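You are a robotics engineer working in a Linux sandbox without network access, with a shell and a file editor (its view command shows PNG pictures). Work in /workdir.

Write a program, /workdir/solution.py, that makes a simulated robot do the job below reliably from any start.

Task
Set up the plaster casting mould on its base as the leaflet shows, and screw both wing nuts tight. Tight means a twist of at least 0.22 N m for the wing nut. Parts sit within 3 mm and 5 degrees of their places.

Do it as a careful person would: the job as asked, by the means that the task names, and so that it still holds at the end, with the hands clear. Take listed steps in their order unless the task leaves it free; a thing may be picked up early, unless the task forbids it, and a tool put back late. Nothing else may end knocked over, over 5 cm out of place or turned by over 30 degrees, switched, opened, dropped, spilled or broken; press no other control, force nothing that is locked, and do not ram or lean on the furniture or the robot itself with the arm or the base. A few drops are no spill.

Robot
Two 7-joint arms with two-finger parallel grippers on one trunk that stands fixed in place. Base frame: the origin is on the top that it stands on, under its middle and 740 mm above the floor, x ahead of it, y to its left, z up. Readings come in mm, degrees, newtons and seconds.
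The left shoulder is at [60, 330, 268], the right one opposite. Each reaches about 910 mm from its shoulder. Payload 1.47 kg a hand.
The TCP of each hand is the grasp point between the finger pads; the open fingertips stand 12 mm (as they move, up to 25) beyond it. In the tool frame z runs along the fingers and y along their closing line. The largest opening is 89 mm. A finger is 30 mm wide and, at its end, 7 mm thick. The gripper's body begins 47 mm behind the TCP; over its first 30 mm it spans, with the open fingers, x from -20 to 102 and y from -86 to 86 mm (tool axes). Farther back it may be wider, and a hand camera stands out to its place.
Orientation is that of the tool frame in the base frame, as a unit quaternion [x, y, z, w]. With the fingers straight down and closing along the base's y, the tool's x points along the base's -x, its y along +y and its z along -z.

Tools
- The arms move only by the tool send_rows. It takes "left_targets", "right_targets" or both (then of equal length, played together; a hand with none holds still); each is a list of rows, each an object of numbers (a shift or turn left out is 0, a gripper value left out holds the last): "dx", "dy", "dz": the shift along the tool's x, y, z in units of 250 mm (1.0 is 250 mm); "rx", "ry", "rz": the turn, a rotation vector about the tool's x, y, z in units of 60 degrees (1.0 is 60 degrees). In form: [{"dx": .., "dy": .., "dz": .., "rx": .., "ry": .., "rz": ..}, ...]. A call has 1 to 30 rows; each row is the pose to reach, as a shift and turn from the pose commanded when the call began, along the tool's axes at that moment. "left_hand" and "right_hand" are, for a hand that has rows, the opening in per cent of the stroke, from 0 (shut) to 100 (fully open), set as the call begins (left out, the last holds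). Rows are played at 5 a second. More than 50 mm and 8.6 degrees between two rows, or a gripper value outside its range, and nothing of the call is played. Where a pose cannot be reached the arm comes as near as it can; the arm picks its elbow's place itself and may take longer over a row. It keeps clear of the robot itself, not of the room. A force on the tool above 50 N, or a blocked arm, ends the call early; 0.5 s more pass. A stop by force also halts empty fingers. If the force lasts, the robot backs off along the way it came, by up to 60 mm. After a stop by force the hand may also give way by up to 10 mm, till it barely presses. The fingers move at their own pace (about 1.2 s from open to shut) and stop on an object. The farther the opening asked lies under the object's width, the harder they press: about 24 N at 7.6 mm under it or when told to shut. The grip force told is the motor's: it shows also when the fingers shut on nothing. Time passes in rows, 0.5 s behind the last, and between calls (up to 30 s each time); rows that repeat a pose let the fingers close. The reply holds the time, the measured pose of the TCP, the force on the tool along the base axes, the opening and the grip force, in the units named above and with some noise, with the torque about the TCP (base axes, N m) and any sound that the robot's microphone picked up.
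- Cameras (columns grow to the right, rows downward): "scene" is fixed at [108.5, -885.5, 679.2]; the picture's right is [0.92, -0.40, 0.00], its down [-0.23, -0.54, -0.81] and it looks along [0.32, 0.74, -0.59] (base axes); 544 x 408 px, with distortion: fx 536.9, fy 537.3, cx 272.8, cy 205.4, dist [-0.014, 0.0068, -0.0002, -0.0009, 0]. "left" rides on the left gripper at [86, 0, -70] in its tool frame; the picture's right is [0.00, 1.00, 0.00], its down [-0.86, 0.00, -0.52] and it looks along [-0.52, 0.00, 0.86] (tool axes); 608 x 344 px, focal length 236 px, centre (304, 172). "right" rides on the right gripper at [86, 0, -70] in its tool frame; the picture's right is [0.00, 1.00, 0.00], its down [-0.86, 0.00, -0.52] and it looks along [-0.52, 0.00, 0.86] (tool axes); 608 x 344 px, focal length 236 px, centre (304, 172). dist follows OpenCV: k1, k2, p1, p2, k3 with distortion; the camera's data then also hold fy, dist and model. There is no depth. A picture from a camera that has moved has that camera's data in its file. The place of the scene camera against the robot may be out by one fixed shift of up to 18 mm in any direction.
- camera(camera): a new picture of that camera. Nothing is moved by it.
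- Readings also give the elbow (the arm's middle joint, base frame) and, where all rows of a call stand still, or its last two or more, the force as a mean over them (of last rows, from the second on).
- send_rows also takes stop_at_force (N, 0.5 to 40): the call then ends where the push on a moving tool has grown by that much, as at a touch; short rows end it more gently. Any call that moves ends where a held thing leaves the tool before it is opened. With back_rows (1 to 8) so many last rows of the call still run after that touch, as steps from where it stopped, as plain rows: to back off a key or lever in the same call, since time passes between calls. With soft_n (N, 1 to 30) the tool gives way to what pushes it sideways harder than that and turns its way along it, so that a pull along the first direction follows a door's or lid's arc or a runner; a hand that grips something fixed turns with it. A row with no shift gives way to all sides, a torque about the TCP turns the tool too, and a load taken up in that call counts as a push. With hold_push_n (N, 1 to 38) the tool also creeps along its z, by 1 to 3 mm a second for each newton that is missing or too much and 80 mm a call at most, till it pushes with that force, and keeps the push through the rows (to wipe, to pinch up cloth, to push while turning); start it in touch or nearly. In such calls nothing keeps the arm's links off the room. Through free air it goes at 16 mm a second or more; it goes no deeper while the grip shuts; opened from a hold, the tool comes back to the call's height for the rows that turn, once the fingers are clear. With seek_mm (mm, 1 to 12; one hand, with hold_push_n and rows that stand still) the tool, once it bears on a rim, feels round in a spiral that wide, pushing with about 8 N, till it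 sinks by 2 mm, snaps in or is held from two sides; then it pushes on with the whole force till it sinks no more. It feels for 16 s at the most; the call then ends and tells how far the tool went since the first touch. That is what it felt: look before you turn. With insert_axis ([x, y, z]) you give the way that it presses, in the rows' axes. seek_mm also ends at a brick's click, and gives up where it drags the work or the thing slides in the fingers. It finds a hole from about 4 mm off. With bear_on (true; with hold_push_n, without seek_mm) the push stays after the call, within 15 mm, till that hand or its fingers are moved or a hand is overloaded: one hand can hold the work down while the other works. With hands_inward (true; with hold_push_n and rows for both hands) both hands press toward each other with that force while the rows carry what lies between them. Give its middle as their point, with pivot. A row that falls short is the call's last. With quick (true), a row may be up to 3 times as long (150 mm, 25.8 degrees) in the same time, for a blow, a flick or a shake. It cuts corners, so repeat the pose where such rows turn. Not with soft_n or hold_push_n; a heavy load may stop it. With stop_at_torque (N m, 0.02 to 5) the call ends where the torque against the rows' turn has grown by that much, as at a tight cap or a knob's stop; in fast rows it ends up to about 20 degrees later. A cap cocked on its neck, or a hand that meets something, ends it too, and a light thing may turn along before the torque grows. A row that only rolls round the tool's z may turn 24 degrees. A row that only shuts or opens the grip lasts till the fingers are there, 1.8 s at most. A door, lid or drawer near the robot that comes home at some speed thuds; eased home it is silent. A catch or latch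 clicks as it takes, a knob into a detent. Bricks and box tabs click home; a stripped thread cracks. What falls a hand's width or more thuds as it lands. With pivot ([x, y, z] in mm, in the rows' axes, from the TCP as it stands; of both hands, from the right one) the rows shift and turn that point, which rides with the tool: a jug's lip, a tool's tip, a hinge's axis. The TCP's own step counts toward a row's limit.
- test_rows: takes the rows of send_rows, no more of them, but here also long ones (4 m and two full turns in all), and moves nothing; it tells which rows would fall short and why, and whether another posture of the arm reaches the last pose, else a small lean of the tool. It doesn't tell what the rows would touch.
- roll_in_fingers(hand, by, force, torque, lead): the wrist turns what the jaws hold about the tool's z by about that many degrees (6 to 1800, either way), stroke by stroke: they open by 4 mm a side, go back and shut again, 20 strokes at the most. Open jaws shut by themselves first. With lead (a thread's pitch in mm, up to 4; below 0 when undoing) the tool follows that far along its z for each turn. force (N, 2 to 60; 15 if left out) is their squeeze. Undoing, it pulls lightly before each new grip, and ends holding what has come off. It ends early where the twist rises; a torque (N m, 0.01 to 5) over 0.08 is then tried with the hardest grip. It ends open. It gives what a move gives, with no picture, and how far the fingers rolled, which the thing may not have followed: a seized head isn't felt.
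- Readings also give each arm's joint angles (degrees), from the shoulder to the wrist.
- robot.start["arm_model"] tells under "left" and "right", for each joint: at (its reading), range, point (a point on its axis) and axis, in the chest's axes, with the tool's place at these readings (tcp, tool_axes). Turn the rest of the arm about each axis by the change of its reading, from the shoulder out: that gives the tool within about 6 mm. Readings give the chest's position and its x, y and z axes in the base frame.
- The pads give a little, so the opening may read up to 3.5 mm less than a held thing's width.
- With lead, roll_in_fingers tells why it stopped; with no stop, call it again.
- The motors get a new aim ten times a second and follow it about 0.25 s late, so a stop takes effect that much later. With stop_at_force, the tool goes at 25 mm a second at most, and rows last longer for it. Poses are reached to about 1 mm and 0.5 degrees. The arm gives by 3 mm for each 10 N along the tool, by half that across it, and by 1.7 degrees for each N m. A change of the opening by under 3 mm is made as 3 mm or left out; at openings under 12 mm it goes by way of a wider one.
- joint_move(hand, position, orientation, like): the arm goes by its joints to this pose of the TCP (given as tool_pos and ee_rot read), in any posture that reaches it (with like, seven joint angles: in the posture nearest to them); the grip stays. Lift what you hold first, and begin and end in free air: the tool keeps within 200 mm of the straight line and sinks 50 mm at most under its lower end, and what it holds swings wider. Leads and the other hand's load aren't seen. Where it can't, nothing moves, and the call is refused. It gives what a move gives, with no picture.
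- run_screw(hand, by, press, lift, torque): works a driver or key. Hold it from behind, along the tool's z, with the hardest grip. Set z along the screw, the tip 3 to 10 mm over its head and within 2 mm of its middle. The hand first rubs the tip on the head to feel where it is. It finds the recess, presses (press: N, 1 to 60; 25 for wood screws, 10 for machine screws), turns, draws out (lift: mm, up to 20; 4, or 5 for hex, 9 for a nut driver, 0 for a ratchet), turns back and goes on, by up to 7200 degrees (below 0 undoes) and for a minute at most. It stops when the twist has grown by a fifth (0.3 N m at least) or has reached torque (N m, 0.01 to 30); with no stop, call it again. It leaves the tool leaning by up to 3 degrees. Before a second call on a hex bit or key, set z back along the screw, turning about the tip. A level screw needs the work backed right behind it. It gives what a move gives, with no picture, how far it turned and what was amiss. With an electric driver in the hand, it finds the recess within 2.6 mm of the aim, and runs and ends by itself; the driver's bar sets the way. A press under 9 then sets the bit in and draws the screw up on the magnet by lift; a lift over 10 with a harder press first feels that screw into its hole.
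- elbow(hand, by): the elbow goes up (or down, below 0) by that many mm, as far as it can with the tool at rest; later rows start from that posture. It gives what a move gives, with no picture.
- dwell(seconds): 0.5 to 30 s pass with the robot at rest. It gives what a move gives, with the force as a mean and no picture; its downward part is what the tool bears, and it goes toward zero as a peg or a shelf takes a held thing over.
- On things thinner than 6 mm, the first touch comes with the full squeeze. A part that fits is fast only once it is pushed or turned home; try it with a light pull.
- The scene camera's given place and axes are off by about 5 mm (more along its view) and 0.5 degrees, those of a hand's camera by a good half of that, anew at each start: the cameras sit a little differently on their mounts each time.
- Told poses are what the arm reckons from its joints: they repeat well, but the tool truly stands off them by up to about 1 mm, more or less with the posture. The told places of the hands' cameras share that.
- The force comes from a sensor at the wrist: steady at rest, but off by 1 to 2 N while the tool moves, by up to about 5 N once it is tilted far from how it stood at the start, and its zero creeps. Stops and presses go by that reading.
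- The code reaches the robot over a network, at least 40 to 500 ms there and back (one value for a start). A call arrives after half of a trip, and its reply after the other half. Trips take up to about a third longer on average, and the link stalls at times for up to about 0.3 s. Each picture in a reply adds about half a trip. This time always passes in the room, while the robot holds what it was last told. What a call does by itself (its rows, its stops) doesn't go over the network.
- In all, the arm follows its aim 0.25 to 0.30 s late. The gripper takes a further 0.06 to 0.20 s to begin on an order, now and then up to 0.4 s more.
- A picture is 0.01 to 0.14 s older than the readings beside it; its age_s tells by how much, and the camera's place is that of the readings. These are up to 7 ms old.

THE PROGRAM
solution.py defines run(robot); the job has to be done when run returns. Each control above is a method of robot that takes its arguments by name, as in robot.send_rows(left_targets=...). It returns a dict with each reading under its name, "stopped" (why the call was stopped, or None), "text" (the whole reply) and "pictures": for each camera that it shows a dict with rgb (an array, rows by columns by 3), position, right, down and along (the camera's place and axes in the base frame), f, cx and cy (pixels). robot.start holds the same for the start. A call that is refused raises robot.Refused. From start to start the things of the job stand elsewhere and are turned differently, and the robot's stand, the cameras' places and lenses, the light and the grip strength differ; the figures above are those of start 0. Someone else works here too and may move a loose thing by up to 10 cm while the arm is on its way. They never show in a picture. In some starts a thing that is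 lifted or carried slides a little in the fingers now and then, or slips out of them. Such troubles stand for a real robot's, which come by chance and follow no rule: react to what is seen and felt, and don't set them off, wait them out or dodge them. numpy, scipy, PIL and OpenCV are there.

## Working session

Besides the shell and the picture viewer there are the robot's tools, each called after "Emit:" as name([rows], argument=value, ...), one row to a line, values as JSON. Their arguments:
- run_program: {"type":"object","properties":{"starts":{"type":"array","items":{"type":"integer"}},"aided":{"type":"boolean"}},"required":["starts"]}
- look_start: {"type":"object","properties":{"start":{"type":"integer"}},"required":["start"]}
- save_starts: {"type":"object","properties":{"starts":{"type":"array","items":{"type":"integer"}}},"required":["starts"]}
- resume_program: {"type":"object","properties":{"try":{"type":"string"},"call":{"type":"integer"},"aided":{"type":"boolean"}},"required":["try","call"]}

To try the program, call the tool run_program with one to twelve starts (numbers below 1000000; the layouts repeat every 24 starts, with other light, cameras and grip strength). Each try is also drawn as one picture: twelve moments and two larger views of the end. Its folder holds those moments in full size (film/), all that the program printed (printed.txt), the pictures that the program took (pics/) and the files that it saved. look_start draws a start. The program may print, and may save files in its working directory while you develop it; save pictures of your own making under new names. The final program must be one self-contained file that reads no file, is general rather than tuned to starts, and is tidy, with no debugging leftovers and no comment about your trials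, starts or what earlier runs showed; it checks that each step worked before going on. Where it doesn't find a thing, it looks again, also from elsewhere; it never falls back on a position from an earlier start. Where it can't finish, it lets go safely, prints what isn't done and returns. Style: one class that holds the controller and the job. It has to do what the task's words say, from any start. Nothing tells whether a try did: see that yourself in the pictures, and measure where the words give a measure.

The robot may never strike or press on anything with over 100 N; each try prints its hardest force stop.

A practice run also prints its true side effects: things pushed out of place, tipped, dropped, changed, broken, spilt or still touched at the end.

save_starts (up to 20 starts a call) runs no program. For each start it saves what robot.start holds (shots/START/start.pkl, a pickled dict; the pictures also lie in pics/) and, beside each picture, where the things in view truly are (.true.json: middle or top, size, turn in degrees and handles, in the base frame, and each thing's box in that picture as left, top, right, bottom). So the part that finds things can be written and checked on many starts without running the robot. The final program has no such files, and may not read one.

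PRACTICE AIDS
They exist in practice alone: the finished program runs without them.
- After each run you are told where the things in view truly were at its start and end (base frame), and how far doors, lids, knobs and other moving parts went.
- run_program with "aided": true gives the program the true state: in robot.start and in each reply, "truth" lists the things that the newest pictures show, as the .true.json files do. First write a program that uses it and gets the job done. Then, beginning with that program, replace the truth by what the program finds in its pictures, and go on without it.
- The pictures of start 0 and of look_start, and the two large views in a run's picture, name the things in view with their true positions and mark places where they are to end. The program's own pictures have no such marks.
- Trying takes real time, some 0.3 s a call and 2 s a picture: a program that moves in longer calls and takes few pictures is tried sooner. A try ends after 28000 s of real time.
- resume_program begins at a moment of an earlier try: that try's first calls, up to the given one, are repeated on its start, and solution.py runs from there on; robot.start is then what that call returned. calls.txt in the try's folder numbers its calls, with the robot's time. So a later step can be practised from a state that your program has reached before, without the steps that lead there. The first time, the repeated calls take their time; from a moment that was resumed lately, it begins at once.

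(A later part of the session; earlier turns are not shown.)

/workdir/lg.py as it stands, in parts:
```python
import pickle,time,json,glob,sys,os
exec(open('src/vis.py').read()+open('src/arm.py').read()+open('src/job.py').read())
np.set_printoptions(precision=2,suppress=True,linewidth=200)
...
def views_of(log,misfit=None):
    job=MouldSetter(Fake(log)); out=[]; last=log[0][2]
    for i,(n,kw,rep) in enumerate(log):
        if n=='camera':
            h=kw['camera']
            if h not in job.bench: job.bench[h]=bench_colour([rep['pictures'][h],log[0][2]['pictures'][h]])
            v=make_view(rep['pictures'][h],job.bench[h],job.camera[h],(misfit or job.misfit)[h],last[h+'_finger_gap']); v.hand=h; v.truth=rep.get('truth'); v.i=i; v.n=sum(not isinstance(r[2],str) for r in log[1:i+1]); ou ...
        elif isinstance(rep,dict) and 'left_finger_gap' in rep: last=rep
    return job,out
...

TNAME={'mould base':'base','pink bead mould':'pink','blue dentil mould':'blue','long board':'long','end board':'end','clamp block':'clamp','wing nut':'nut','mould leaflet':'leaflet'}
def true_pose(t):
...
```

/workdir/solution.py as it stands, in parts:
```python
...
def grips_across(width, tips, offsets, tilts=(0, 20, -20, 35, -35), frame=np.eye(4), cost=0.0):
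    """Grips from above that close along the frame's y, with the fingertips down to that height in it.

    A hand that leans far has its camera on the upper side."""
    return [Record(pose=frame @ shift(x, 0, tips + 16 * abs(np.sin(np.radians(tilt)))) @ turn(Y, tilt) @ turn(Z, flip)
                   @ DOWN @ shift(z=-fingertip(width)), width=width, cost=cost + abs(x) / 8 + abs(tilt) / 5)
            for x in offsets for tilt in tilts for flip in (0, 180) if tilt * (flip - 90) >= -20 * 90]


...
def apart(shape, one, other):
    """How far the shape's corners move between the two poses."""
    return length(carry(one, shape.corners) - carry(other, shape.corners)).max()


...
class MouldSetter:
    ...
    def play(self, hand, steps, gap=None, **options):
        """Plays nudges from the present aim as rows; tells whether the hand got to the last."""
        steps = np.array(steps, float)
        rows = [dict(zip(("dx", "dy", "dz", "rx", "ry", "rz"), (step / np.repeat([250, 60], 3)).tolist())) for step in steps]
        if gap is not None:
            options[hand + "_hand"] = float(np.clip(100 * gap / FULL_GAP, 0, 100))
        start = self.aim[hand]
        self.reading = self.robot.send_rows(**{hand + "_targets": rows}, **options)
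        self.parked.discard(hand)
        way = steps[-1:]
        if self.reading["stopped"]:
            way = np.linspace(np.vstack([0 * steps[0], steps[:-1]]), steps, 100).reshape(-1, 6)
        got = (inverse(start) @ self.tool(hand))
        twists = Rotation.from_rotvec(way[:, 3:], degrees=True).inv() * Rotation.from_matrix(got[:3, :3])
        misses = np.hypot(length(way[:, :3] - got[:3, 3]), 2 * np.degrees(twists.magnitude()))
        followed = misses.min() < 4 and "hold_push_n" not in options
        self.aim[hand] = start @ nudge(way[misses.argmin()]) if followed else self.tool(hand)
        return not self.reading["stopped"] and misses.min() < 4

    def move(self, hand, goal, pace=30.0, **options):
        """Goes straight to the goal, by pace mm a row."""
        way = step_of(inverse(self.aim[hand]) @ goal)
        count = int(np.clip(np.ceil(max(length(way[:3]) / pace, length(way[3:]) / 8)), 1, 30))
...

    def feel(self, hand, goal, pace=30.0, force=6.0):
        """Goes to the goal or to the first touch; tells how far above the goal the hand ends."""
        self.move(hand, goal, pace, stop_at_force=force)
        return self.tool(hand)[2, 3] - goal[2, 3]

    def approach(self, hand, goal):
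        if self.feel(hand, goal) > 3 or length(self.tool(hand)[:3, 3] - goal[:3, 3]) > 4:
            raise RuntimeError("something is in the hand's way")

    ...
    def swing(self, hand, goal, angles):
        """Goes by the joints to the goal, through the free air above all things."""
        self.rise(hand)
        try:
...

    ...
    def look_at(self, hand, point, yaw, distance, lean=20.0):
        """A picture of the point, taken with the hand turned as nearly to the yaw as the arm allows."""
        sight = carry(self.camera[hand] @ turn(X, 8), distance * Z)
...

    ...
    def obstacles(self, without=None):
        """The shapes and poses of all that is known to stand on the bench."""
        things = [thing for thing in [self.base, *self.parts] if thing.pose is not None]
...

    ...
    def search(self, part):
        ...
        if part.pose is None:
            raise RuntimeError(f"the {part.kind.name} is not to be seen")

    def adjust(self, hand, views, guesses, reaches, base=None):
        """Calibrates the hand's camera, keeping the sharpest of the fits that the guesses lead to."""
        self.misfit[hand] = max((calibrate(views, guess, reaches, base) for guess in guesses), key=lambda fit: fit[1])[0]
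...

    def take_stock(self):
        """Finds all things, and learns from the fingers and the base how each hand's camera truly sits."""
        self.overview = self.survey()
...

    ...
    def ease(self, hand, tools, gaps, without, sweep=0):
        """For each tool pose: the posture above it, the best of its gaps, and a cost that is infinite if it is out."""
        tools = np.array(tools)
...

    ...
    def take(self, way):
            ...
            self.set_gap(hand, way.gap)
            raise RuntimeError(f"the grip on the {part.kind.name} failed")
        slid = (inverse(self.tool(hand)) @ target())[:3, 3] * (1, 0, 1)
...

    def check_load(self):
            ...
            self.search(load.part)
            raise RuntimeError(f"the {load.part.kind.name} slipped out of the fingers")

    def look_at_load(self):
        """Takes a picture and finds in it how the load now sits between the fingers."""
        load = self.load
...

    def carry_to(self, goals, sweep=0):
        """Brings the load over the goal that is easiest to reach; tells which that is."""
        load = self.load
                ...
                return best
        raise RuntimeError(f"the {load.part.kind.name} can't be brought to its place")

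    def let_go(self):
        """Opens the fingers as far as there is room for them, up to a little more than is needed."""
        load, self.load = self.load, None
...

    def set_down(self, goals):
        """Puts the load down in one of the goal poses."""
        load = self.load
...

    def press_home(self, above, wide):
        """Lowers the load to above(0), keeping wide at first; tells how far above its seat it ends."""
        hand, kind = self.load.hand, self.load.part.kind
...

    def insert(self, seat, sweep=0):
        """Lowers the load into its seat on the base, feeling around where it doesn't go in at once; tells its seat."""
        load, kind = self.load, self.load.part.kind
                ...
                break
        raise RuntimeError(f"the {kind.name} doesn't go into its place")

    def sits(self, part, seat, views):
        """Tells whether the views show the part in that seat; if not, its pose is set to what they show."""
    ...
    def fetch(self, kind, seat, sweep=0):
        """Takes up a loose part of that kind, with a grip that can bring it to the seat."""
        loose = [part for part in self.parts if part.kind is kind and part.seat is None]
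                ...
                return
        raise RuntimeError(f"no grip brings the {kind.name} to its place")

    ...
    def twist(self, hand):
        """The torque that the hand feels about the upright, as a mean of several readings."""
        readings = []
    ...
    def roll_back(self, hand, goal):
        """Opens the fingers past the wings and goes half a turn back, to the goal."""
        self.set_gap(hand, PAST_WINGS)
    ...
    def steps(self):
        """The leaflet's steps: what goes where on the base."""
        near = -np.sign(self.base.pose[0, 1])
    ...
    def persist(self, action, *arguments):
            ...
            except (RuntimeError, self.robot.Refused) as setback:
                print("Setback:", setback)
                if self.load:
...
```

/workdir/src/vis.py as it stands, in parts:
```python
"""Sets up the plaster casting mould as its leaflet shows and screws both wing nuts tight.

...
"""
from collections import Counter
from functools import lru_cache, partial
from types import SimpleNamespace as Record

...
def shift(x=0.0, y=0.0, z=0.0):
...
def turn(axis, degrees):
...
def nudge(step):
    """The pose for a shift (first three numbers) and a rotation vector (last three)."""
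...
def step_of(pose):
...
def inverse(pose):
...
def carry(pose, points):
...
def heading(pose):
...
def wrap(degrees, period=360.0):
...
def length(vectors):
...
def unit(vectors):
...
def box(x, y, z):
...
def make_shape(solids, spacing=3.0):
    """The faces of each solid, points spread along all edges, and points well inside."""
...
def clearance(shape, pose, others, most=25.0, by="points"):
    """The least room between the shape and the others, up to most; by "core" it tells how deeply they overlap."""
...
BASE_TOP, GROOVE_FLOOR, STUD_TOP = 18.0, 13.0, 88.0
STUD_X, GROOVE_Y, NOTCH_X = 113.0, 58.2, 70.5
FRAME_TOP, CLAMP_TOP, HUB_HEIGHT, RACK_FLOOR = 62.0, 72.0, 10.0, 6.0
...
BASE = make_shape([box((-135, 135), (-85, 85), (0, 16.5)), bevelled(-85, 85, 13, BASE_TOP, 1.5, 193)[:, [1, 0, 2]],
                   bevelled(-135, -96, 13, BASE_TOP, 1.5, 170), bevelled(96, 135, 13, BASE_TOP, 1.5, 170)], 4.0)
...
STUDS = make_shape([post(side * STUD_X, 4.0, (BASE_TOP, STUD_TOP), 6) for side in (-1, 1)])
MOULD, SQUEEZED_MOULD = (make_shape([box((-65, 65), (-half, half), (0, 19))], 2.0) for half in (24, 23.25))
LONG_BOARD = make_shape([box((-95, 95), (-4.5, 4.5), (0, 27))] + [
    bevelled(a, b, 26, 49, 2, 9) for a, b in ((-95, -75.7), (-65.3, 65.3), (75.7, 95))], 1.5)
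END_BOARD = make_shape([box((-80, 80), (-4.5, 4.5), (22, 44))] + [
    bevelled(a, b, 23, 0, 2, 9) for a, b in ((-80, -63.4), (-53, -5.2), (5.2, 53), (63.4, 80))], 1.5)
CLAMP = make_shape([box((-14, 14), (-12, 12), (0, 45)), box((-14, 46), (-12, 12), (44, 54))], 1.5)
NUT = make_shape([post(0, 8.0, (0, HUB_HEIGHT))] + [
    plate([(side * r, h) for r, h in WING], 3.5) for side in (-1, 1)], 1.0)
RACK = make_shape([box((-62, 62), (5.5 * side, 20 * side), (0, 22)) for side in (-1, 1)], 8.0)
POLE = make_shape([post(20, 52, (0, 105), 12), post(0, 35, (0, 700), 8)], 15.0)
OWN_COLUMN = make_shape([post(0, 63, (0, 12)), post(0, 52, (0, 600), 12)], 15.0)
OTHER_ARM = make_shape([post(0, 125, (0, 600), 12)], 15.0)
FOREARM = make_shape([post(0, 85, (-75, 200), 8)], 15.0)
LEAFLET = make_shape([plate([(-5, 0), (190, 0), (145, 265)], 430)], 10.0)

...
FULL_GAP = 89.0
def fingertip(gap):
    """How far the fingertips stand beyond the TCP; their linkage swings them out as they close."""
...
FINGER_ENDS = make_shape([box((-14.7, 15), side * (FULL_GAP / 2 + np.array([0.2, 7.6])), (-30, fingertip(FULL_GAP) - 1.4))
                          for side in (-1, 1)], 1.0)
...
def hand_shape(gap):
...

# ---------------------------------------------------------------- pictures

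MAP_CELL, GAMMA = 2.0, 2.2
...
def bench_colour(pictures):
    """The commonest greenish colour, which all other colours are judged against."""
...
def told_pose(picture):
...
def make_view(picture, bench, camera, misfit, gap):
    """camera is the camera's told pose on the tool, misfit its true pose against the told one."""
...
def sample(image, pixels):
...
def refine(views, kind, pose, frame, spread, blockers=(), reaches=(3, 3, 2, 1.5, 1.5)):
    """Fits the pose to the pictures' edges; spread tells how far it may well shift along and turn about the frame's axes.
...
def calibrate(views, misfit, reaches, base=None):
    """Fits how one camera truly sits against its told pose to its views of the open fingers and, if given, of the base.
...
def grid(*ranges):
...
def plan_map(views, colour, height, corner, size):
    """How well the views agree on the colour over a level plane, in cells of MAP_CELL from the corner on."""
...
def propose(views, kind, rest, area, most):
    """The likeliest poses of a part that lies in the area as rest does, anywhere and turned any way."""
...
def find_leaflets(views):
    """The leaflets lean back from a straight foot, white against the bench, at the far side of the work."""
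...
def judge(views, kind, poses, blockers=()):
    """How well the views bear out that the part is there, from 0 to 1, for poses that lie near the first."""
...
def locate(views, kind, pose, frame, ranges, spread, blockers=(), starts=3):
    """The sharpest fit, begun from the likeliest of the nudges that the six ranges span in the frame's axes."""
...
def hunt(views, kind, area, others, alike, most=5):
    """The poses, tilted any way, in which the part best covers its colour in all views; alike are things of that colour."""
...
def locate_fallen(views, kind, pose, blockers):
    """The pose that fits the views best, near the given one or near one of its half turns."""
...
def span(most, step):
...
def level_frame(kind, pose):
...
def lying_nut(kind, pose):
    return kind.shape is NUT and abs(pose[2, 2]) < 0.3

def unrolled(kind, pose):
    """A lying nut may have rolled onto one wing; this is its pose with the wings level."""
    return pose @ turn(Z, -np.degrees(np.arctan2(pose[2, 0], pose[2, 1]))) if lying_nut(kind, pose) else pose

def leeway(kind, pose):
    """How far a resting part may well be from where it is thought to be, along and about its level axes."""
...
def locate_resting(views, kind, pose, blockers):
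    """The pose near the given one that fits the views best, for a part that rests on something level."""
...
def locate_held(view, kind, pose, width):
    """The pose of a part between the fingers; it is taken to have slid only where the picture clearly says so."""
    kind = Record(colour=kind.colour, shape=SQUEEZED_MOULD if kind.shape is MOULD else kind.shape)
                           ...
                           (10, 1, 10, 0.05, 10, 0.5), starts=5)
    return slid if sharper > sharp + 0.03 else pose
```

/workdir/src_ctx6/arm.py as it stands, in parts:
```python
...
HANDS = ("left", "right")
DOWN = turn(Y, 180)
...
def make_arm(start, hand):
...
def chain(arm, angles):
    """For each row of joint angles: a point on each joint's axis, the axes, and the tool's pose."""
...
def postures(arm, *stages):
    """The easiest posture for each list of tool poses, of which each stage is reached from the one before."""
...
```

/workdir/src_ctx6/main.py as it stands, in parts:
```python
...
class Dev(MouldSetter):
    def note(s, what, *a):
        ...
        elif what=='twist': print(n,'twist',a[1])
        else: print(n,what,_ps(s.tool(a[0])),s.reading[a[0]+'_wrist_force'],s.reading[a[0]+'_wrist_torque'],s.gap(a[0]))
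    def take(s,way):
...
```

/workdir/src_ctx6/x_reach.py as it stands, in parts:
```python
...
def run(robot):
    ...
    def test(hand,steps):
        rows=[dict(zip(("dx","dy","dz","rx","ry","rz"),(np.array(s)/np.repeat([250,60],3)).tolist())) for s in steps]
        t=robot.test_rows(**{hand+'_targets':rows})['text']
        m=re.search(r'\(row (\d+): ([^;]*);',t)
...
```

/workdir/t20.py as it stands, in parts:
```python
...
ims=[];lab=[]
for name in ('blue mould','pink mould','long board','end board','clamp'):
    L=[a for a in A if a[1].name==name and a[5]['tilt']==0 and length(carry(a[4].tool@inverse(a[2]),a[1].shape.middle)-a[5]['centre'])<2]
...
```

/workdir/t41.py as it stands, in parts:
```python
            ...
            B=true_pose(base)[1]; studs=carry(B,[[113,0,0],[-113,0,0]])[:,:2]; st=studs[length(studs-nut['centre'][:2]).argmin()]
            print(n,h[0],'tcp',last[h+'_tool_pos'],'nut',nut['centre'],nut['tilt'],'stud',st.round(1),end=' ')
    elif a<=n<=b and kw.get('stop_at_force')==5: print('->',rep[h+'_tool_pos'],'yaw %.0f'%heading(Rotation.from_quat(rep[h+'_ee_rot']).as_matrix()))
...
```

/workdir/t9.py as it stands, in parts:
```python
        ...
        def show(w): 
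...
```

```bash
cd /workdir; sed -i '/global DBG/d' src/vis.py; python - <<'E'
s=open('src/vis.py').read()
s=s.replace('''    return slid if sharper > sharp + 0.03 else pose''','''    return slid if sharper > sharp + 0.03 and carry(slid, kind.shape.middle)[2] < carry(pose, kind.shape.middle)[2] + 0.3 else pose''')
s=s.replace("it is taken to have slid only where","it is taken to have slid down only where")
s=s.replace('''    return kind.shape is NUT and abs(pose[2, 2]) < 0.3''','''    return kind.shape is NUT and pose[2, 2] < 0.6 and abs(pose[2, 0]) < 0.5''')
s=s.replace('''    return pose @ turn(Z, -np.degrees(np.arctan2(pose[2, 0], pose[2, 1]))) if lying_nut(kind, pose) else pose''','''    return pose @ turn(Z, -np.degrees(np.arctan(pose[2, 0] / (pose[2, 1] + 1e-9)))) if lying_nut(kind, pose) else pose''')
open('src/vis.py','w').write(s)
E
cat > src/job.py <<'E'


# ---------------------------------------------------------------- how each kind of part is gripped and where it goes

def grips_across(width, tips, offsets, tilts=(0, 20, -20, 35, -35), frame=np.eye(4), cost=0.0):
    """Grips from above that close along the frame's y, with the fingertips down to that height in it.

    A hand that leans far has its camera on the upper side."""
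    return [Record(pose=frame @ shift(x, 0, tips + 16 * abs(np.sin(np.radians(tilt)))) @ turn(Y, tilt) @ turn(Z, flip)
                   @ DOWN @ shift(z=-fingertip(width)), width=width, cost=cost + abs(x) / 8 + abs(tilt) / 5,
                   name=(*frame[:3, 3].round(), width, x, tilt, flip))
            for x in offsets for tilt in tilts for flip in (0, 180) if tilt * (flip - 90) >= -30 * 90]


def odd_grips(kind, pose):
    """Grips for a part however it lies: across each of its holds that is not too steep, from above or aslant."""
    grips = []
    for spot, axis, width, depth in kind.holds:
        closing, frame = pose[:3, :3] @ axis, shift(*carry(pose, spot))
        if abs(closing[2]) < 0.75:
            up = unit(Z - closing[2] * closing)
            frame[:3, :3] = np.c_[np.cross(closing, up), closing, up]
            grips += [grip for less in (0, 3.5) for tilt in (0, 15, -15, 30, -30, 45, -45) for grip in grips_across(
                width, less - min(depth, frame[2, 3] - 0.3), [-np.clip(tilt / 2, -12, 12)], [tilt], inverse(pose) @ frame, 2 * less)]
    return grips


def make_kind(name, shape, colour, sure, count=1, **more):
    """sure: the least match that counts as seeing it; holds: place, closing line, width and depth of its odd grips;
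    entry: how far above its seat it can first touch; slack: how far above its seat it may be let go;
    wide: how far outward it keeps on the way down; peck: its search step; bored: whether it goes over a stud."""
    usual = dict(rests=[np.eye(4)], top_colour=colour, turns=(0, 180), slack=2.0, wide=0.0, peck=1.0, bored=False)
    return Record(name=name, shape=shape, colour=colour, sure=sure, count=count, **{**usual, **more})


def board(height, places):
    holds = [((side * x, 0, height / 2), *hold) for x in places for side in (1, -1) for hold in ((Z, height, 4), (Y, 9, -4))]
    return dict(rests=[shift(z=RACK_FLOOR)], top_colour="varnish", holds=holds)


NUT_LYING, NUT_LEANING = shift(z=8) @ turn(X, 90), shift(z=4) @ turn(X, 30)
SILICONE = dict(grips=grips_across(47, 2, [0, 25, -25]) + grips_across(47, 8, [0, 25, -25], cost=2.0), entry=7.0, slack=4.5,
                holds=[((x, 0, 9.5), *hold) for x in (0, 45, -45) for hold in ((Y, 47, 7), (Z, 18, -6))], peck=1.8)

FOOT = make_kind("base", BASE, "wood", 0.66)
PINK = make_kind("pink mould", MOULD, "pink", 0.72, **SILICONE)
BLUE = make_kind("blue mould", MOULD, "blue", 0.72, **SILICONE)
LONG = make_kind("long board", LONG_BOARD, "brown", 0.6, 3, grips=grips_across(9, 29, [0, 25, -25, 45, -45], (0, 20, -20)),
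                 entry=24.0, wide=2.5, **board(49, (15, 48, 80)))
END = make_kind("end board", END_BOARD, "brown", 0.6, 2, grips=grips_across(9, 24, [0, 29, -29], (0, 20, -20)),
                entry=44.0, wide=1.0, peck=1.3, **board(44, (20, 42, 68)))
BLOCK = make_kind("clamp", CLAMP, "yellow", 0.6, 2, grips=grips_across(24, 34, [6]), entry=70.0, turns=(0,), peck=2.5, bored=True,
                  holds=[((6, 0, 44), Y, 24, 10), ((0, 0, 12), Y, 24, 10), ((16, 0, 49), X, 60, 10), ((0, 0, 12), X, 28, 10)])
WING_NUT = make_kind("wing nut", NUT, "steel", 0.66, 2, grips=grips_across(16, 2, [0], [0]), entry=10.0, slack=4.0, peck=2.5,
                     turns=range(0, 360, 30), rests=[NUT_LYING, np.eye(4)], bored=True, holds=[((0, 0, 16), X, 36, 8)])
KINDS = (PINK, BLUE, LONG, END, BLOCK, WING_NUT)

THREAD_TOP, PITCH, TIGHT, SWEEP, PAST_WINGS, WING_LAG = 78.0, 1.0, 0.36, 200, 46, 21
PECKS = sorted(grid(range(2, -3, -1), range(-2, 3)), key=lambda step: length(step * (1, 1.1)))[:13]
WORK_AREA = ((0, -680), (620, 400))
TRAVEL_HEIGHT = 210.0
PARKING = {"left": shift(300, 400, 330) @ turn(Z, 180) @ DOWN, "right": shift(285, -720, 330) @ turn(Z, 120) @ DOWN}
SURVEY = {"left": ((440, 140, 180), (200, 170, 90), (280, -80, 220)),
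          "right": ((240, -200, 150), (440, -250, 180), (330, -440, 110))}
MOST_SETBACKS = 20


def raised(pose, height=TRAVEL_HEIGHT):
    return shift(z=height - pose[2, 3]) @ pose


def around(pose, reach):
    return pose[:2, 3] - reach, pose[:2, 3] + reach


def apart(shape, one, other):
    """How far the shape's corners move between the two poses."""
    return length(carry(one, shape.corners) - carry(other, shape.corners)).max()


def variants(kind, pose):
    return [pose @ turn(Z, degrees) for degrees in kind.turns]


def nearest_variant(kind, pose, other):
    return min([pose @ turn(Z, yaw) for yaw in kind.turns if yaw % 180 == 0], key=partial(apart, kind.shape, other))


def off_bench(tool, gap):
    return carry(tool, hand_shape(gap).corners)[:, 2].min() > -2 and tool[2, 2] < 0.2


def other_than(hand):
    return HANDS[hand == "left"]


class MouldSetter:
    """A setback in any step raises RuntimeError; the work then goes on from what the cameras show."""

    def __init__(self, robot):
        self.robot = robot
        self.reading = robot.start
        self.arms = {hand: make_arm(robot.start, hand) for hand in HANDS}
        self.body = {hand: [(POLE, np.eye(4))] + [(OWN_COLUMN if side == hand else OTHER_ARM, shift(*arm.points[0, :2]))
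                                                  for side, arm in self.arms.items()] for hand in HANDS}
        self.aim = {hand: self.tool(hand) for hand in HANDS}
        self.camera = {hand: inverse(self.tool(hand)) @ told_pose(robot.start["pictures"][hand]) for hand in HANDS}
        self.misfit = {hand: np.eye(4) for hand in HANDS}
        self.bench = {}
        self.parked = set()
        self.base = Record(kind=FOOT, pose=None, seat=None, lost=None)
        self.parts = [Record(kind=kind, pose=None, seat=None, lost=None) for kind in KINDS for _ in range(kind.count)]
        self.steps = []
        self.fixtures = []
        self.overview = []
        self.load = None
        self.tried = Counter()

    # ------------------------------------------------------------ moving

    def tool(self, hand):
        pose = shift(*self.reading[hand + "_tool_pos"])
        pose[:3, :3] = Rotation.from_quat(self.reading[hand + "_ee_rot"]).as_matrix()
        return pose

    def gap(self, hand):
        return self.reading[hand + "_finger_gap"]

    def play(self, hand, steps, gap=None, **options):
        """Plays nudges from the present aim as rows; tells whether the hand got to the last."""
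        steps = np.array(steps, float)
        rows = [dict(zip(("dx", "dy", "dz", "rx", "ry", "rz"), (step / np.repeat([250, 60], 3)).tolist())) for step in steps]
        if gap is not None:
            options[hand + "_hand"] = float(np.clip(100 * gap / FULL_GAP, 0, 100))
        start = self.aim[hand]
        self.reading = self.robot.send_rows(**{hand + "_targets": rows}, **options)
        self.parked.discard(hand)
        way = steps[-1:]
        if self.reading["stopped"]:
            way = np.linspace(np.vstack([0 * steps[0], steps[:-1]]), steps, 100).reshape(-1, 6)
        got = inverse(start) @ self.tool(hand)
        twists = Rotation.from_rotvec(way[:, 3:], degrees=True).inv() * Rotation.from_matrix(got[:3, :3])
        misses = np.hypot(length(way[:, :3] - got[:3, 3]), 2 * np.degrees(twists.magnitude()))
        followed = misses.min() < 4 and "hold_push_n" not in options
        self.aim[hand] = start @ nudge(way[misses.argmin()]) if followed else self.tool(hand)
        self.check_load()
        return not self.reading["stopped"] and misses.min() < 4

    def move(self, hand, goal, pace=30.0, **options):
        """Goes straight to the goal, by pace mm a row."""
        way = step_of(inverse(self.aim[hand]) @ goal)
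        count = int(np.clip(np.ceil(max(length(way[:3]) / pace, length(way[3:]) / 8)), 1, 30))
        return self.play(hand, np.linspace(way / count, way, count), **options)

    def feel(self, hand, goal, pace=30.0, force=6.0):
        """Goes to the goal or to the first touch; tells how far above the goal the hand ends."""
        self.move(hand, goal, pace, stop_at_force=force)
        return self.tool(hand)[2, 3] - goal[2, 3]

    def approach(self, hand, goal):
        if self.feel(hand, goal) > 3 or length(self.tool(hand)[:3, 3] - goal[:3, 3]) > 4:
            raise RuntimeError("something is in the hand's way")

    def set_gap(self, hand, gap):
        if abs(self.gap(hand) - gap) > 1.5:
            self.play(hand, [np.zeros(6)], gap=gap)

    def rise(self, hand):
        if self.aim[hand][2, 3] < TRAVEL_HEIGHT - 10:
            self.move(hand, raised(self.aim[hand]))

    def swing(self, hand, goal, angles):
        """Goes by the joints to the goal, through the free air above all things."""
        self.rise(hand)
        try:
            self.reading = self.robot.joint_move(
                hand=hand, position=goal[:3, 3].tolist(), like=angles.tolist(),
                orientation=Rotation.from_matrix(goal[:3, :3]).as_quat().tolist())
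        except self.robot.Refused:
            return False
        self.parked.discard(hand)
        self.aim[hand] = self.tool(hand) if self.reading["stopped"] else goal
        self.check_load()
        return not self.reading["stopped"]

    def park(self, hand):
        if hand not in self.parked and self.swing(hand, PARKING[hand], postures(self.arms[hand], PARKING[hand][None])[0][0]):
            self.parked.add(hand)

    def travel(self, hand, goal, angles):
        self.park(other_than(hand))
        arrived = self.swing(hand, goal, angles)
        self.tried[hand] += 0.3 * (not arrived)
        return arrived

    # ------------------------------------------------------------ looking

    def picture(self, hand):
        picture = self.robot.camera(camera=hand)["pictures"][hand]
        if hand not in self.bench:
            self.bench[hand] = bench_colour([picture, self.robot.start["pictures"][hand]])
        view = make_view(picture, self.bench[hand], self.camera[hand], self.misfit[hand], self.gap(hand))
        view.hand = hand
        return view

    def look_at(self, hand, point, yaw, distance, lean=20.0, changes=(0, 20, -20, 40, -40, 70, -70, 110, -110, 180)):
        """A picture of the point, taken with the hand turned as nearly to the yaw as the arm allows."""
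        sight = carry(self.camera[hand] @ turn(X, 8), distance * Z)
        tools = np.array([shift(*point) @ turn(Z, yaw + change) @ DOWN @ turn(Y, lean) @ shift(*-sight) for change in changes])
        angles, strain = postures(self.arms[hand], tools)
        for best in np.argsort(strain + np.abs(changes) / 10):
            room = min(clearance(hand_shape(FULL_GAP), tools[best], self.fixtures, 60) - 50,
                       clearance(hand_shape(FULL_GAP), tools[best], self.body[hand]))
            if np.isfinite(strain[best]) and room > 0 and self.travel(hand, tools[best], angles[best]):
                self.set_gap(hand, FULL_GAP)
                return [self.picture(hand)]
        return []

    def look_around(self, point, turned=0):
        """Pictures of the point from above and from as many sides as can be reached."""
        hand, point = HANDS[int(point[1] < 0)], (*point[:2], 20)
        views = self.look_at(hand, point, 180 + turned, 300)
        for yaw in range(turned + 60, turned + 420, 72):
            views += self.look_at(hand, point, yaw, 300, -10, (0, 15, -15, 30, -30))
        return views

    def survey(self, turned=0):
        return [view for hand in HANDS for x, y, yaw in SURVEY[hand] for view in self.look_at(hand, (x, y, 0), yaw + turned, 400)]

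    def obstacles(self, without=None):
        """The shapes and poses of all that is known to stand on the bench."""
        things = [thing for thing in [self.base, *self.parts] if thing.pose is not None]
        found = [(thing.kind.shape, thing.pose) for thing in things if thing is not without]
        return found + [(STUDS, thing.pose) for thing in things if thing is self.base] + self.fixtures

    def find(self, part, views, area, fallen=False):
        """The pose in the area that the views bear out best for the part, where nothing else stands, and how well they do."""
        kind, others = part.kind, self.obstacles(part)
        solid = [] if part is self.base else others
        rests = kind.rests if part.pose is None else [part.pose]
        guesses = [pose for rest in rests for pose in propose(views, kind, rest, area, 2 + 3 * kind.count)]
        guesses = [pose for pose in guesses if clearance(kind.shape, pose, solid, 0, "core") > -1.5]
        guesses = sorted(guesses, key=lambda pose: -judge(views, kind, [pose], others)[0])[:3]
        poses = [locate_resting(views, kind, pose, others) for pose in [part.pose, *guesses] if pose is not None]
        if fallen:
            alike = [(other.kind.shape, other.pose) for other in self.parts
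                     if other.kind.colour == kind.colour and other.pose is not None]
            poses += [locate_fallen(views, kind, pose, others) for pose in hunt(views, kind, area, others, alike)]
            poses = [pose for pose in poses if clearance(kind.shape, pose, solid, 0, "core") > -1.5]
        scores = np.array([judge(views, kind, [pose], others)[0] for pose in poses])
        self.note("find", part, poses, scores)
        if part.pose is not None:
            scores[0] = max(scores[0] + 0.06, min(scores[0] + 0.22, kind.sure + 0.01))
        return (poses[scores.argmax()], scores.max()) if poses else (None, 0.0)

    def update(self, part, pose):
        part.pose, part.lost = pose, None
        for other in self.parts:
            if other.seat is not None:
                other.pose = self.base.pose @ other.seat

    def lose(self, part, pose=None):
        part.pose, part.seat, part.lost = None, None, part.pose if pose is None else pose

    def follow(self, part, views):
        """Finds the part again in the newest view; where it is not to be seen there, it is lost."""
        kind, before, others = part.kind, part.pose, self.obstacles(part)
        found, score = self.find(part, views[-1:], around(before, 150))
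        if score < kind.sure:
            self.lose(part)
            raise RuntimeError(f"the {kind.name} is not where it was")
        found = nearest_variant(kind, found, before)
        kept = refine(views, kind, before, level_frame(kind, before), leeway(kind, before), others)[0]
        better = judge(views[-1:], kind, [found], others)[0] - judge(views[-1:], kind, [kept], others)[0]
        self.update(part, found if better > 0.04 else kept)
        self.note("follow", part, better)

    def search(self, part):
        """Looks for a lost part from all sides, where it was last or else where a survey suggests; gives the last views."""
        fallen, turned, guess = part is not self.base, 25 * self.tried["searches"], part.lost
        self.tried["searches"] += 1
        for surveyed in (False, True):
            if surveyed:
                guess = self.find(part, self.survey(turned), WORK_AREA, fallen)[0]
            views = [] if guess is None else self.look_around(guess[:3, 3], turned)
            pose, score = self.find(part, views, around(guess, 170), fallen) if views else (None, 0.0)
            if score > part.kind.sure:
                self.update(part, pose if fallen or part.lost is None else nearest_variant(part.kind, pose, part.lost))
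                return views
        raise RuntimeError(f"the {part.kind.name} is not to be seen")

    def inspect(self, views):
        """Counts as lost each part that the views clearly don't show in its seat; tells whether all are there."""
        seated = [part for part in self.parts if part.seat is not None]
        base = self.base.pose
        self.update(self.base, refine(views, FOOT, base, base, leeway(FOOT, base), self.obstacles(self.base))[0])
        scores = [judge(views, part.kind, [part.pose], self.obstacles(part))[0] for part in seated]
        self.note("inspect", seated, scores)
        for part, score in zip(seated, scores):
            if score < 0.0:
                self.lose(part)
        return all(part.seat is not None for part in seated)

    def adjust(self, hand, views, guesses, reaches, base=None):
        """Calibrates the hand's camera, keeping the sharpest of the fits that the guesses lead to."""
        self.misfit[hand] = max((calibrate(views, guess, reaches, base) for guess in guesses), key=lambda fit: fit[1])[0]
        for view in views:
            view.pose = view.told @ self.misfit[hand]

    def take_stock(self):
        """Finds all things, and learns from the fingers and the base how each hand's camera truly sits."""
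        self.overview = self.survey()
        views = {hand: [view for view in self.overview if view.hand == hand] for hand in HANDS}
        for hand in HANDS:
            self.adjust(hand, views[hand], [shift(*guess) for guess in grid(*[span(4, 4)] * 3)], (7, 5, 3, 2, 2))
        self.fixtures = [(LEAFLET, pose) for pose in find_leaflets(self.overview)]
        self.spot(self.base)
        if self.base.pose is None:
            self.search(self.base)
        for hand in HANDS[::-1]:
            for yaw in (90, 180, 270):
                views[hand] += self.look_at(hand, carry(self.base.pose, 10 * Z), heading(self.base.pose) + yaw, 250, 10)
            self.adjust(hand, views[hand], [self.misfit[hand]], (4, 3, 2, 2, 1.5, 1.5, 1.5), self.base)
        for part in self.parts:
            self.spot(part)
        self.fixtures += [(RACK, raised(part.pose, 0)) for part in self.parts
                          if part.kind in (LONG, END) and part.pose is not None]

    def spot(self, part):
        part.pose = None
        pose, score = self.find(part, self.overview, WORK_AREA)
        part.pose = pose if score > part.kind.sure else None

    # ------------------------------------------------------------ planning

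    def ease(self, hand, tools, gaps, without, sweep=0):
        """For each tool pose: the posture above it, the best of its gaps, and a cost that is infinite if it is out."""
        tools = np.array(tools)
        stages = [tools @ turn(Z, degrees) for degrees in range(sweep, -1, -40)]
        angles, costs = postures(self.arms[hand], *stages, np.array([raised(tool) for tool in tools]))
        others, best_gaps = self.obstacles(without), [choice[-1] for choice in gaps]
        wrists = chain(self.arms[hand], angles)[0][:, 4] + np.outer(tools[:, 2, 3] - TRAVEL_HEIGHT, Z)
        for number in np.flatnonzero(np.isfinite(costs)):
            room = min(clearance(FOREARM, shift(*wrists[number]), others),
                       *(clearance(hand_shape(gaps[number][0]), stage[number], self.body[hand]) for stage in stages))
            costs[number] += 3 - room / 10 if room > 0 else np.inf
            tightness = []
            for rank, gap in enumerate(gaps[number]):
                room = clearance(hand_shape(gap), tools[number], others, 12)
                tightness.append(rank + 24 / (room + 2) if room > 0.5 and off_bench(tools[number], gap) else np.inf)
                if room >= 8:
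                    break
            best_gaps[number] = gaps[number][np.argmin(tightness)]
            costs[number] += min(tightness)
        return angles, best_gaps, costs

    def takes(self, part, sources, grips):
        """All ways to take the part up from one of the source poses, the easiest first."""
        found = []
        for hand in HANDS:
            ways = [Record(part=part, hand=hand, grip=grip, source=number) for number, source in enumerate(sources)
                    for grip in grips if off_bench(source @ grip.pose, grip.width + 7)]
            eased = self.ease(hand, [sources[way.source] @ way.grip.pose for way in ways],
                              [[way.grip.width + more for more in (22, 13, 7)] for way in ways], part) if ways else ()
            for way, way.angles, way.gap, cost in zip(ways, *eased):
                way.cost = cost + way.grip.cost + (hand in self.parked) + 3 * self.tried[hand, way.grip.name] + 2 * self.tried[hand]
            found += ways
        return sorted((way for way in found if np.isfinite(way.cost)), key=lambda way: way.cost)

    def put_cost(self, part, hand, grip, goals, sweep=0):
        tools = [shift(z=part.kind.slack) @ goal @ grip.pose for goal in goals]
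        return self.ease(hand, tools, [[grip.width + 4]] * len(goals), part, sweep)[2].min()

    def ways(self, part, sources, goals, grips, sweep=0, margin=0.0):
        """The ways to carry the part from a source pose to a goal pose that are within the margin of the easiest."""
        grips = [grip for grip in grips if off_bench(shift(z=part.kind.slack) @ goals[0] @ grip.pose, grip.width + 4)]
        found, put_costs = [], {}
        for way in self.takes(part, sources, grips):
            if found and way.cost + 2 > found[0].cost + margin:
                break
            key = way.hand, id(way.grip)
            if key not in put_costs:
                put_costs[key] = self.put_cost(part, way.hand, way.grip, goals, sweep)
            if np.isfinite(put_costs[key]):
                way.cost += put_costs[key]
                found = sorted([*found, way], key=lambda way: way.cost)
        return [way for way in found if way.cost <= found[0].cost + margin]

    def free_spots(self, part, count=8):
        """Upright poses for the part on the bare bench, clear of all things and within reach of both hands if possible."""
        shape, corner, size = part.kind.shape, np.array([60, -500]), np.array([240, 440])
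        bare = np.uint8(plan_map(self.overview, "bench", 0, corner, size) > 0.45)
        room = cv2.distanceTransform(np.pad(cv2.medianBlur(bare, 5), 1), cv2.DIST_L2, 5)[1:-1, 1:-1] * MAP_CELL
        places = grid(*map(np.arange, room.shape))[:, ::-1] * MAP_CELL + corner
        merit = np.where(room.ravel() > 25, np.minimum(room.ravel(), shape.radius + 40) - length(places - (330, 0)) / 12, -np.inf)
        spots = []
        while len(spots) < 8 * count and np.isfinite(merit.max()):
            place = places[merit.argmax()]
            merit[length(places - place) < 45] = -np.inf
            for yaw in range(0, 360, 45):
                spot = shift(*place) @ turn(Z, yaw)
                cells = (carry(spot, shape.points)[None, :, :2] - corner) / MAP_CELL
                if sample(room, cells).min() > 10 and clearance(shape, spot, self.obstacles(part)) > 15:
                    spots.append(spot)
        return spots

    def meetings(self, way, lays):
        """The ways for the other hand to take the part over in mid-air and lay it upright, the easiest first."""
        part, giver, taker = way.part, way.hand, other_than(way.hand)
        grips = [grip for grip in part.kind.grips
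                 if clearance(hand_shape(grip.width + 22), grip.pose, [(hand_shape(way.grip.width + 16), way.grip.pose)]) > 12]
        side, found = Y if giver == "left" else -Y, []
        for grip in sorted(grips, key=lambda grip: grip.cost)[:6]:
            poses = [shift(*lays[0][:2, 3], TRAVEL_HEIGHT + 20) @ nudge(np.r_[0, 0, 0, vector]) @ shift(*-part.kind.shape.middle)
                     for vector in Rotation.random(400, 0).as_rotvec(degrees=True)]
            poses = [pose for pose in poses if min(-(pose @ way.grip.pose)[:3, 2] @ side, (pose @ grip.pose)[:3, 2] @ side) > 0.3]
            if poses:
                gives = self.ease(giver, [pose @ way.grip.pose for pose in poses], [[way.grip.width]] * len(poses), part)
                takes = self.ease(taker, [pose @ grip.pose for pose in poses], [[grip.width + 22]] * len(poses), part)
                backs = postures(self.arms[taker], np.array([pose @ grip.pose @ shift(z=-130) for pose in poses]))
                costs = gives[2] + takes[2] + backs[1] + grip.cost + self.put_cost(part, taker, grip, lays)
                found += [Record(pose=pose, grip=grip, giving=giving, taking=taking, cost=cost) for pose, giving, taking, cost
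                          in zip(poses, gives[0], backs[0], costs) if np.isfinite(cost)]
        return sorted(found, key=lambda meeting: meeting.cost)

    # ------------------------------------------------------------ taking and putting

    def reach_for(self, way):
        """Shuts the fingers on the part that way, unless it turns out to be elsewhere; tells whether it did."""
        hand, part, grip = way.hand, way.part, way.grip

        def target(height=None):
            tool = unrolled(part.kind, part.pose) @ grip.pose
            back = Z - tool[2, 1] * tool[:3, 1]
            return tool if height is None else shift(*back * (height - tool[2, 3]) / back[2]) @ tool

        self.tried[hand, grip.name] += 0.3
        if not self.travel(hand, raised(target()), way.angles):
            return False
        self.set_gap(hand, way.gap)
        views, planned = [], target()
        for height in (TRAVEL_HEIGHT, max(carry(part.pose, part.kind.shape.corners)[:, 2].max() + 45, planned[2, 3] + 20)):
            if views:
                self.approach(hand, target(height))
            views.append(self.picture(hand))
            self.follow(part, views)
            if apart(FINGER_ENDS, target(), planned) > 15:
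                return False
        self.tried[hand, grip.name] += 1
        self.approach(hand, target(self.aim[hand][2, 3]))
        if self.feel(hand, target(), 3.0, 5.0) < 2.0:
            self.set_gap(hand, 0)
            if -4 < self.gap(hand) - grip.width < 2.5:
                return True
            self.set_gap(hand, way.gap)
        self.lose(part)
        raise RuntimeError(f"the grip on the {part.kind.name} failed")

    def take(self, way):
        if self.reach_for(way):
            source = unrolled(way.part.kind, way.part.pose)
            slid = (inverse(self.tool(way.hand)) @ source @ way.grip.pose)[:3, 3] * (1, 0, 1)
            self.load = Record(hand=way.hand, part=way.part, width=way.grip.width, source=source,
                               held=shift(*slid) @ inverse(way.grip.pose))
            self.rise(way.hand)
        return self.load is not None

    def check_load(self):
        load = self.load
        if load and self.gap(load.hand) < load.width - 5:
            self.load = None
            self.lose(load.part, self.tool(load.hand) @ load.held)
            raise RuntimeError(f"the {load.part.kind.name} slipped out of the fingers")

    def look_at_load(self):
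        """Takes a picture and finds in it how the load now sits between the fingers."""
        load = self.load
        view = self.picture(load.hand)
        load.part.pose = locate_held(view, load.part.kind, view.tool @ load.held, load.width)
        self.note("held", load, view)
        load.held = inverse(view.tool) @ load.part.pose
        view.blockers.append((load.part.kind.shape, load.part.pose))
        return view

    def carry_to(self, goals, sweep=0):
        """Brings the load over the goal that is easiest to reach; tells which that is."""
        load = self.load
        tools = [shift(z=load.part.kind.slack) @ goal @ inverse(load.held) for goal in goals]
        angles, _, costs = self.ease(load.hand, tools, [[load.width + 4]] * len(goals), load.part, sweep)
        for best in np.argsort(costs)[:np.isfinite(costs).sum()]:
            if self.travel(load.hand, raised(tools[best]), angles[best]):
                return best
        raise RuntimeError(f"the {load.part.kind.name} can't be brought to its place")

    def let_go(self):
        """Opens the fingers as far as there is room for them, up to a little more than is needed."""
        load, self.load = self.load, None
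        roomy = clearance(hand_shape(load.width + 14), self.tool(load.hand), self.obstacles(load.part)) > 1
        self.set_gap(load.hand, load.width + (14 if roomy else 5))

    def set_down(self, goals):
        """Puts the load down in one of the goal poses."""
        load = self.load
        goal = goals[self.carry_to(goals)]
        for height in (60, 25):
            self.look_at_load()
            self.approach(load.hand, shift(z=height) @ goal @ inverse(load.held))
        self.feel(load.hand, shift(z=-4) @ goal @ inverse(load.held), 1.5, 3.0)
        self.let_go()
        load.part.pose = goal
        self.rise(load.hand)

    def hand_over(self, meetings):
        """Passes the load to the other hand."""
        load, giver, taker = self.load, self.load.hand, other_than(self.load.hand)
        for meeting in meetings[:5]:
            grip = meeting.grip
            if not self.travel(giver, meeting.pose @ inverse(load.held), meeting.giving):
                continue
            self.set_gap(taker, grip.width + 22)
            if not self.swing(taker, meeting.pose @ grip.pose @ shift(z=-130), meeting.taking):
                continue
            self.look_at_load()
            for back in (35, 0):
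                self.approach(taker, load.part.pose @ grip.pose @ shift(z=-back))
            self.set_gap(taker, 0)
            if -4 < self.gap(taker) - grip.width < 2.5:
                self.load = Record(hand=taker, part=load.part, width=grip.width, source=load.source, held=inverse(grip.pose))
                self.withdraw(giver, load.width + 16)
                return
            self.withdraw(taker, grip.width + 22)
        raise RuntimeError(f"the {load.part.kind.name} can't be passed to the other hand")

    def withdraw(self, hand, gap):
        self.set_gap(hand, gap)
        self.move(hand, self.aim[hand] @ shift(z=-130))
        self.park(hand)

    def relay(self, part, goals=(), sweep=0):
        """Lays the part upright on a free spot, where a grip is to be had that brings it to its goals.

        A lying nut is let go leaning, so that it tips onto its hub; other parts are turned over between the hands."""
        kind, source, spots = part.kind, unrolled(part.kind, part.pose), self.free_spots(part)
        if goals and spots:
            onward = self.ways(part, spots, goals, [grip for grip in kind.grips if grip.cost < 4], sweep, 6)
            spots = [spots[number] for number in sorted({way.source for way in onward})] or spots
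        if not spots:
            raise RuntimeError(f"there is no room for the {kind.name}")
        grips = odd_grips(kind, source) + (kind.grips if source[2, 2] > 0.7 else [])
        for rest in (NUT_LEANING, NUT_LYING) if lying_nut(kind, source) else (np.eye(4),):
            lays = [spot @ rest for spot in spots]
            for way in self.ways(part, [source], lays, grips)[:1]:
                if self.take(way):
                    self.set_down(lays)
                    if rest is NUT_LEANING:
                        part.pose = part.pose @ inverse(rest) @ shift(y=6)
                return
        for way in self.takes(part, [source], grips)[:12] if kind is not WING_NUT else ():
            meetings = self.meetings(way, spots)
            if meetings:
                if self.take(way):
                    self.hand_over(meetings)
                    self.set_down(spots)
                return
        self.lose(part)
        raise RuntimeError(f"no grip on the {kind.name} is within reach")

    def fetch(self, kind, seat, sweep=0):
        """Takes up a loose part of that kind, with a grip that can bring it to the seat."""
        loose = [part for part in self.parts if part.kind is kind and part.seat is None]
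        if all(part.pose is None for part in loose):
            self.search(loose[0])
        loose = [part for part in loose if part.pose is not None]
        for _ in range(6):
            goals = variants(kind, self.base.pose @ seat)
            ways = [way for part in loose if part.pose[2, 2] > 0.7 for way in self.ways(part, [part.pose], goals, kind.grips, sweep)]
            if not ways:
                self.relay(min(loose, key=lambda part: self.tried[id(part)]), goals, sweep)
            elif self.take(min(ways, key=lambda way: way.cost)):
                return
        raise RuntimeError(f"no grip brings the {kind.name} to its place")

    def press_home(self, above, wide):
        """Lowers the load to above(0), keeping wide at first; tells how far above its seat it ends."""
        hand, kind = self.load.hand, self.load.part.kind

        def short():
            return self.tool(hand)[2, 3] - above(0)[2, 3]

        if not wide or self.feel(hand, above(8, wide), 2.0, 5.0) < 2:
            if wide:
                self.move(hand, above(8))
            self.feel(hand, above(-1.5), 2.0, 5.0)
        self.note("peck", self.load, short())
        down = (-self.aim[hand][2, :3]).tolist()
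        if kind.bored and short() > kind.entry - 5:
            self.play(hand, [np.zeros(6)] * 2, hold_push_n=5.0, seek_mm=4.0, insert_axis=down)
            self.note("seek", self.load, short())
        if kind.slack < short() < kind.entry - (5 if kind.bored else 8):
            self.feel(hand, shift(z=-short() - 4) @ self.aim[hand], 2.0, 12.0)
            self.note("firm", self.load, short())
        if kind.slack < short() < min(kind.entry - 8, 10):
            circle = [[1.3 * np.cos(angle), 1.3 * np.sin(angle), 0, 0, 0, 0] for angle in np.arange(12) * np.pi / 4]
            self.play(hand, circle + [np.zeros(6)] * 2, hold_push_n=5.0, insert_axis=down)
            self.note("wiggle", self.load, short())
        return short()

    def insert(self, seat, sweep=0):
        """Lowers the load into its seat on the base, feeling around where it doesn't go in at once; tells its seat."""
        load, kind = self.load, self.load.part.kind
        outward = turn(Z, np.degrees(np.arctan2(seat[1, 3], seat[0, 3])) if seat[:2, 3].any() else 90)
        wide = kind.wide * seat[:2, 3].any()

        def above(height, out=0.0, peck=(0, 0)):
            offset = carry(outward, (kind.peck * peck[0] + out, kind.peck * peck[1], height))
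            return self.base.pose @ shift(*offset) @ seat @ inverse(load.held)

        def watch():
            views[1:] = [self.look_at_load()]
            before = self.base.pose
            self.follow(self.base, views)
            return apart(BASE, self.base.pose, before) < 12

        for _ in range(3):
            seat, views = variants(kind, seat)[self.carry_to(variants(kind, self.base.pose @ seat), sweep)], []
            if not watch():
                continue
            self.approach(load.hand, above(max(kind.entry + 12, 32)))
            for peck in PECKS[:5 if kind.bored else None]:
                if not watch():
                    break
                self.approach(load.hand, above(kind.entry + 3, wide, peck))
                short = self.press_home(partial(above, peck=peck), wide)
                if short <= kind.slack:
                    if kind.shape is MOULD:
                        self.move(load.hand, shift(*1.5 * (self.base.pose @ outward)[:3, 0]) @ self.aim[load.hand])
                    return seat
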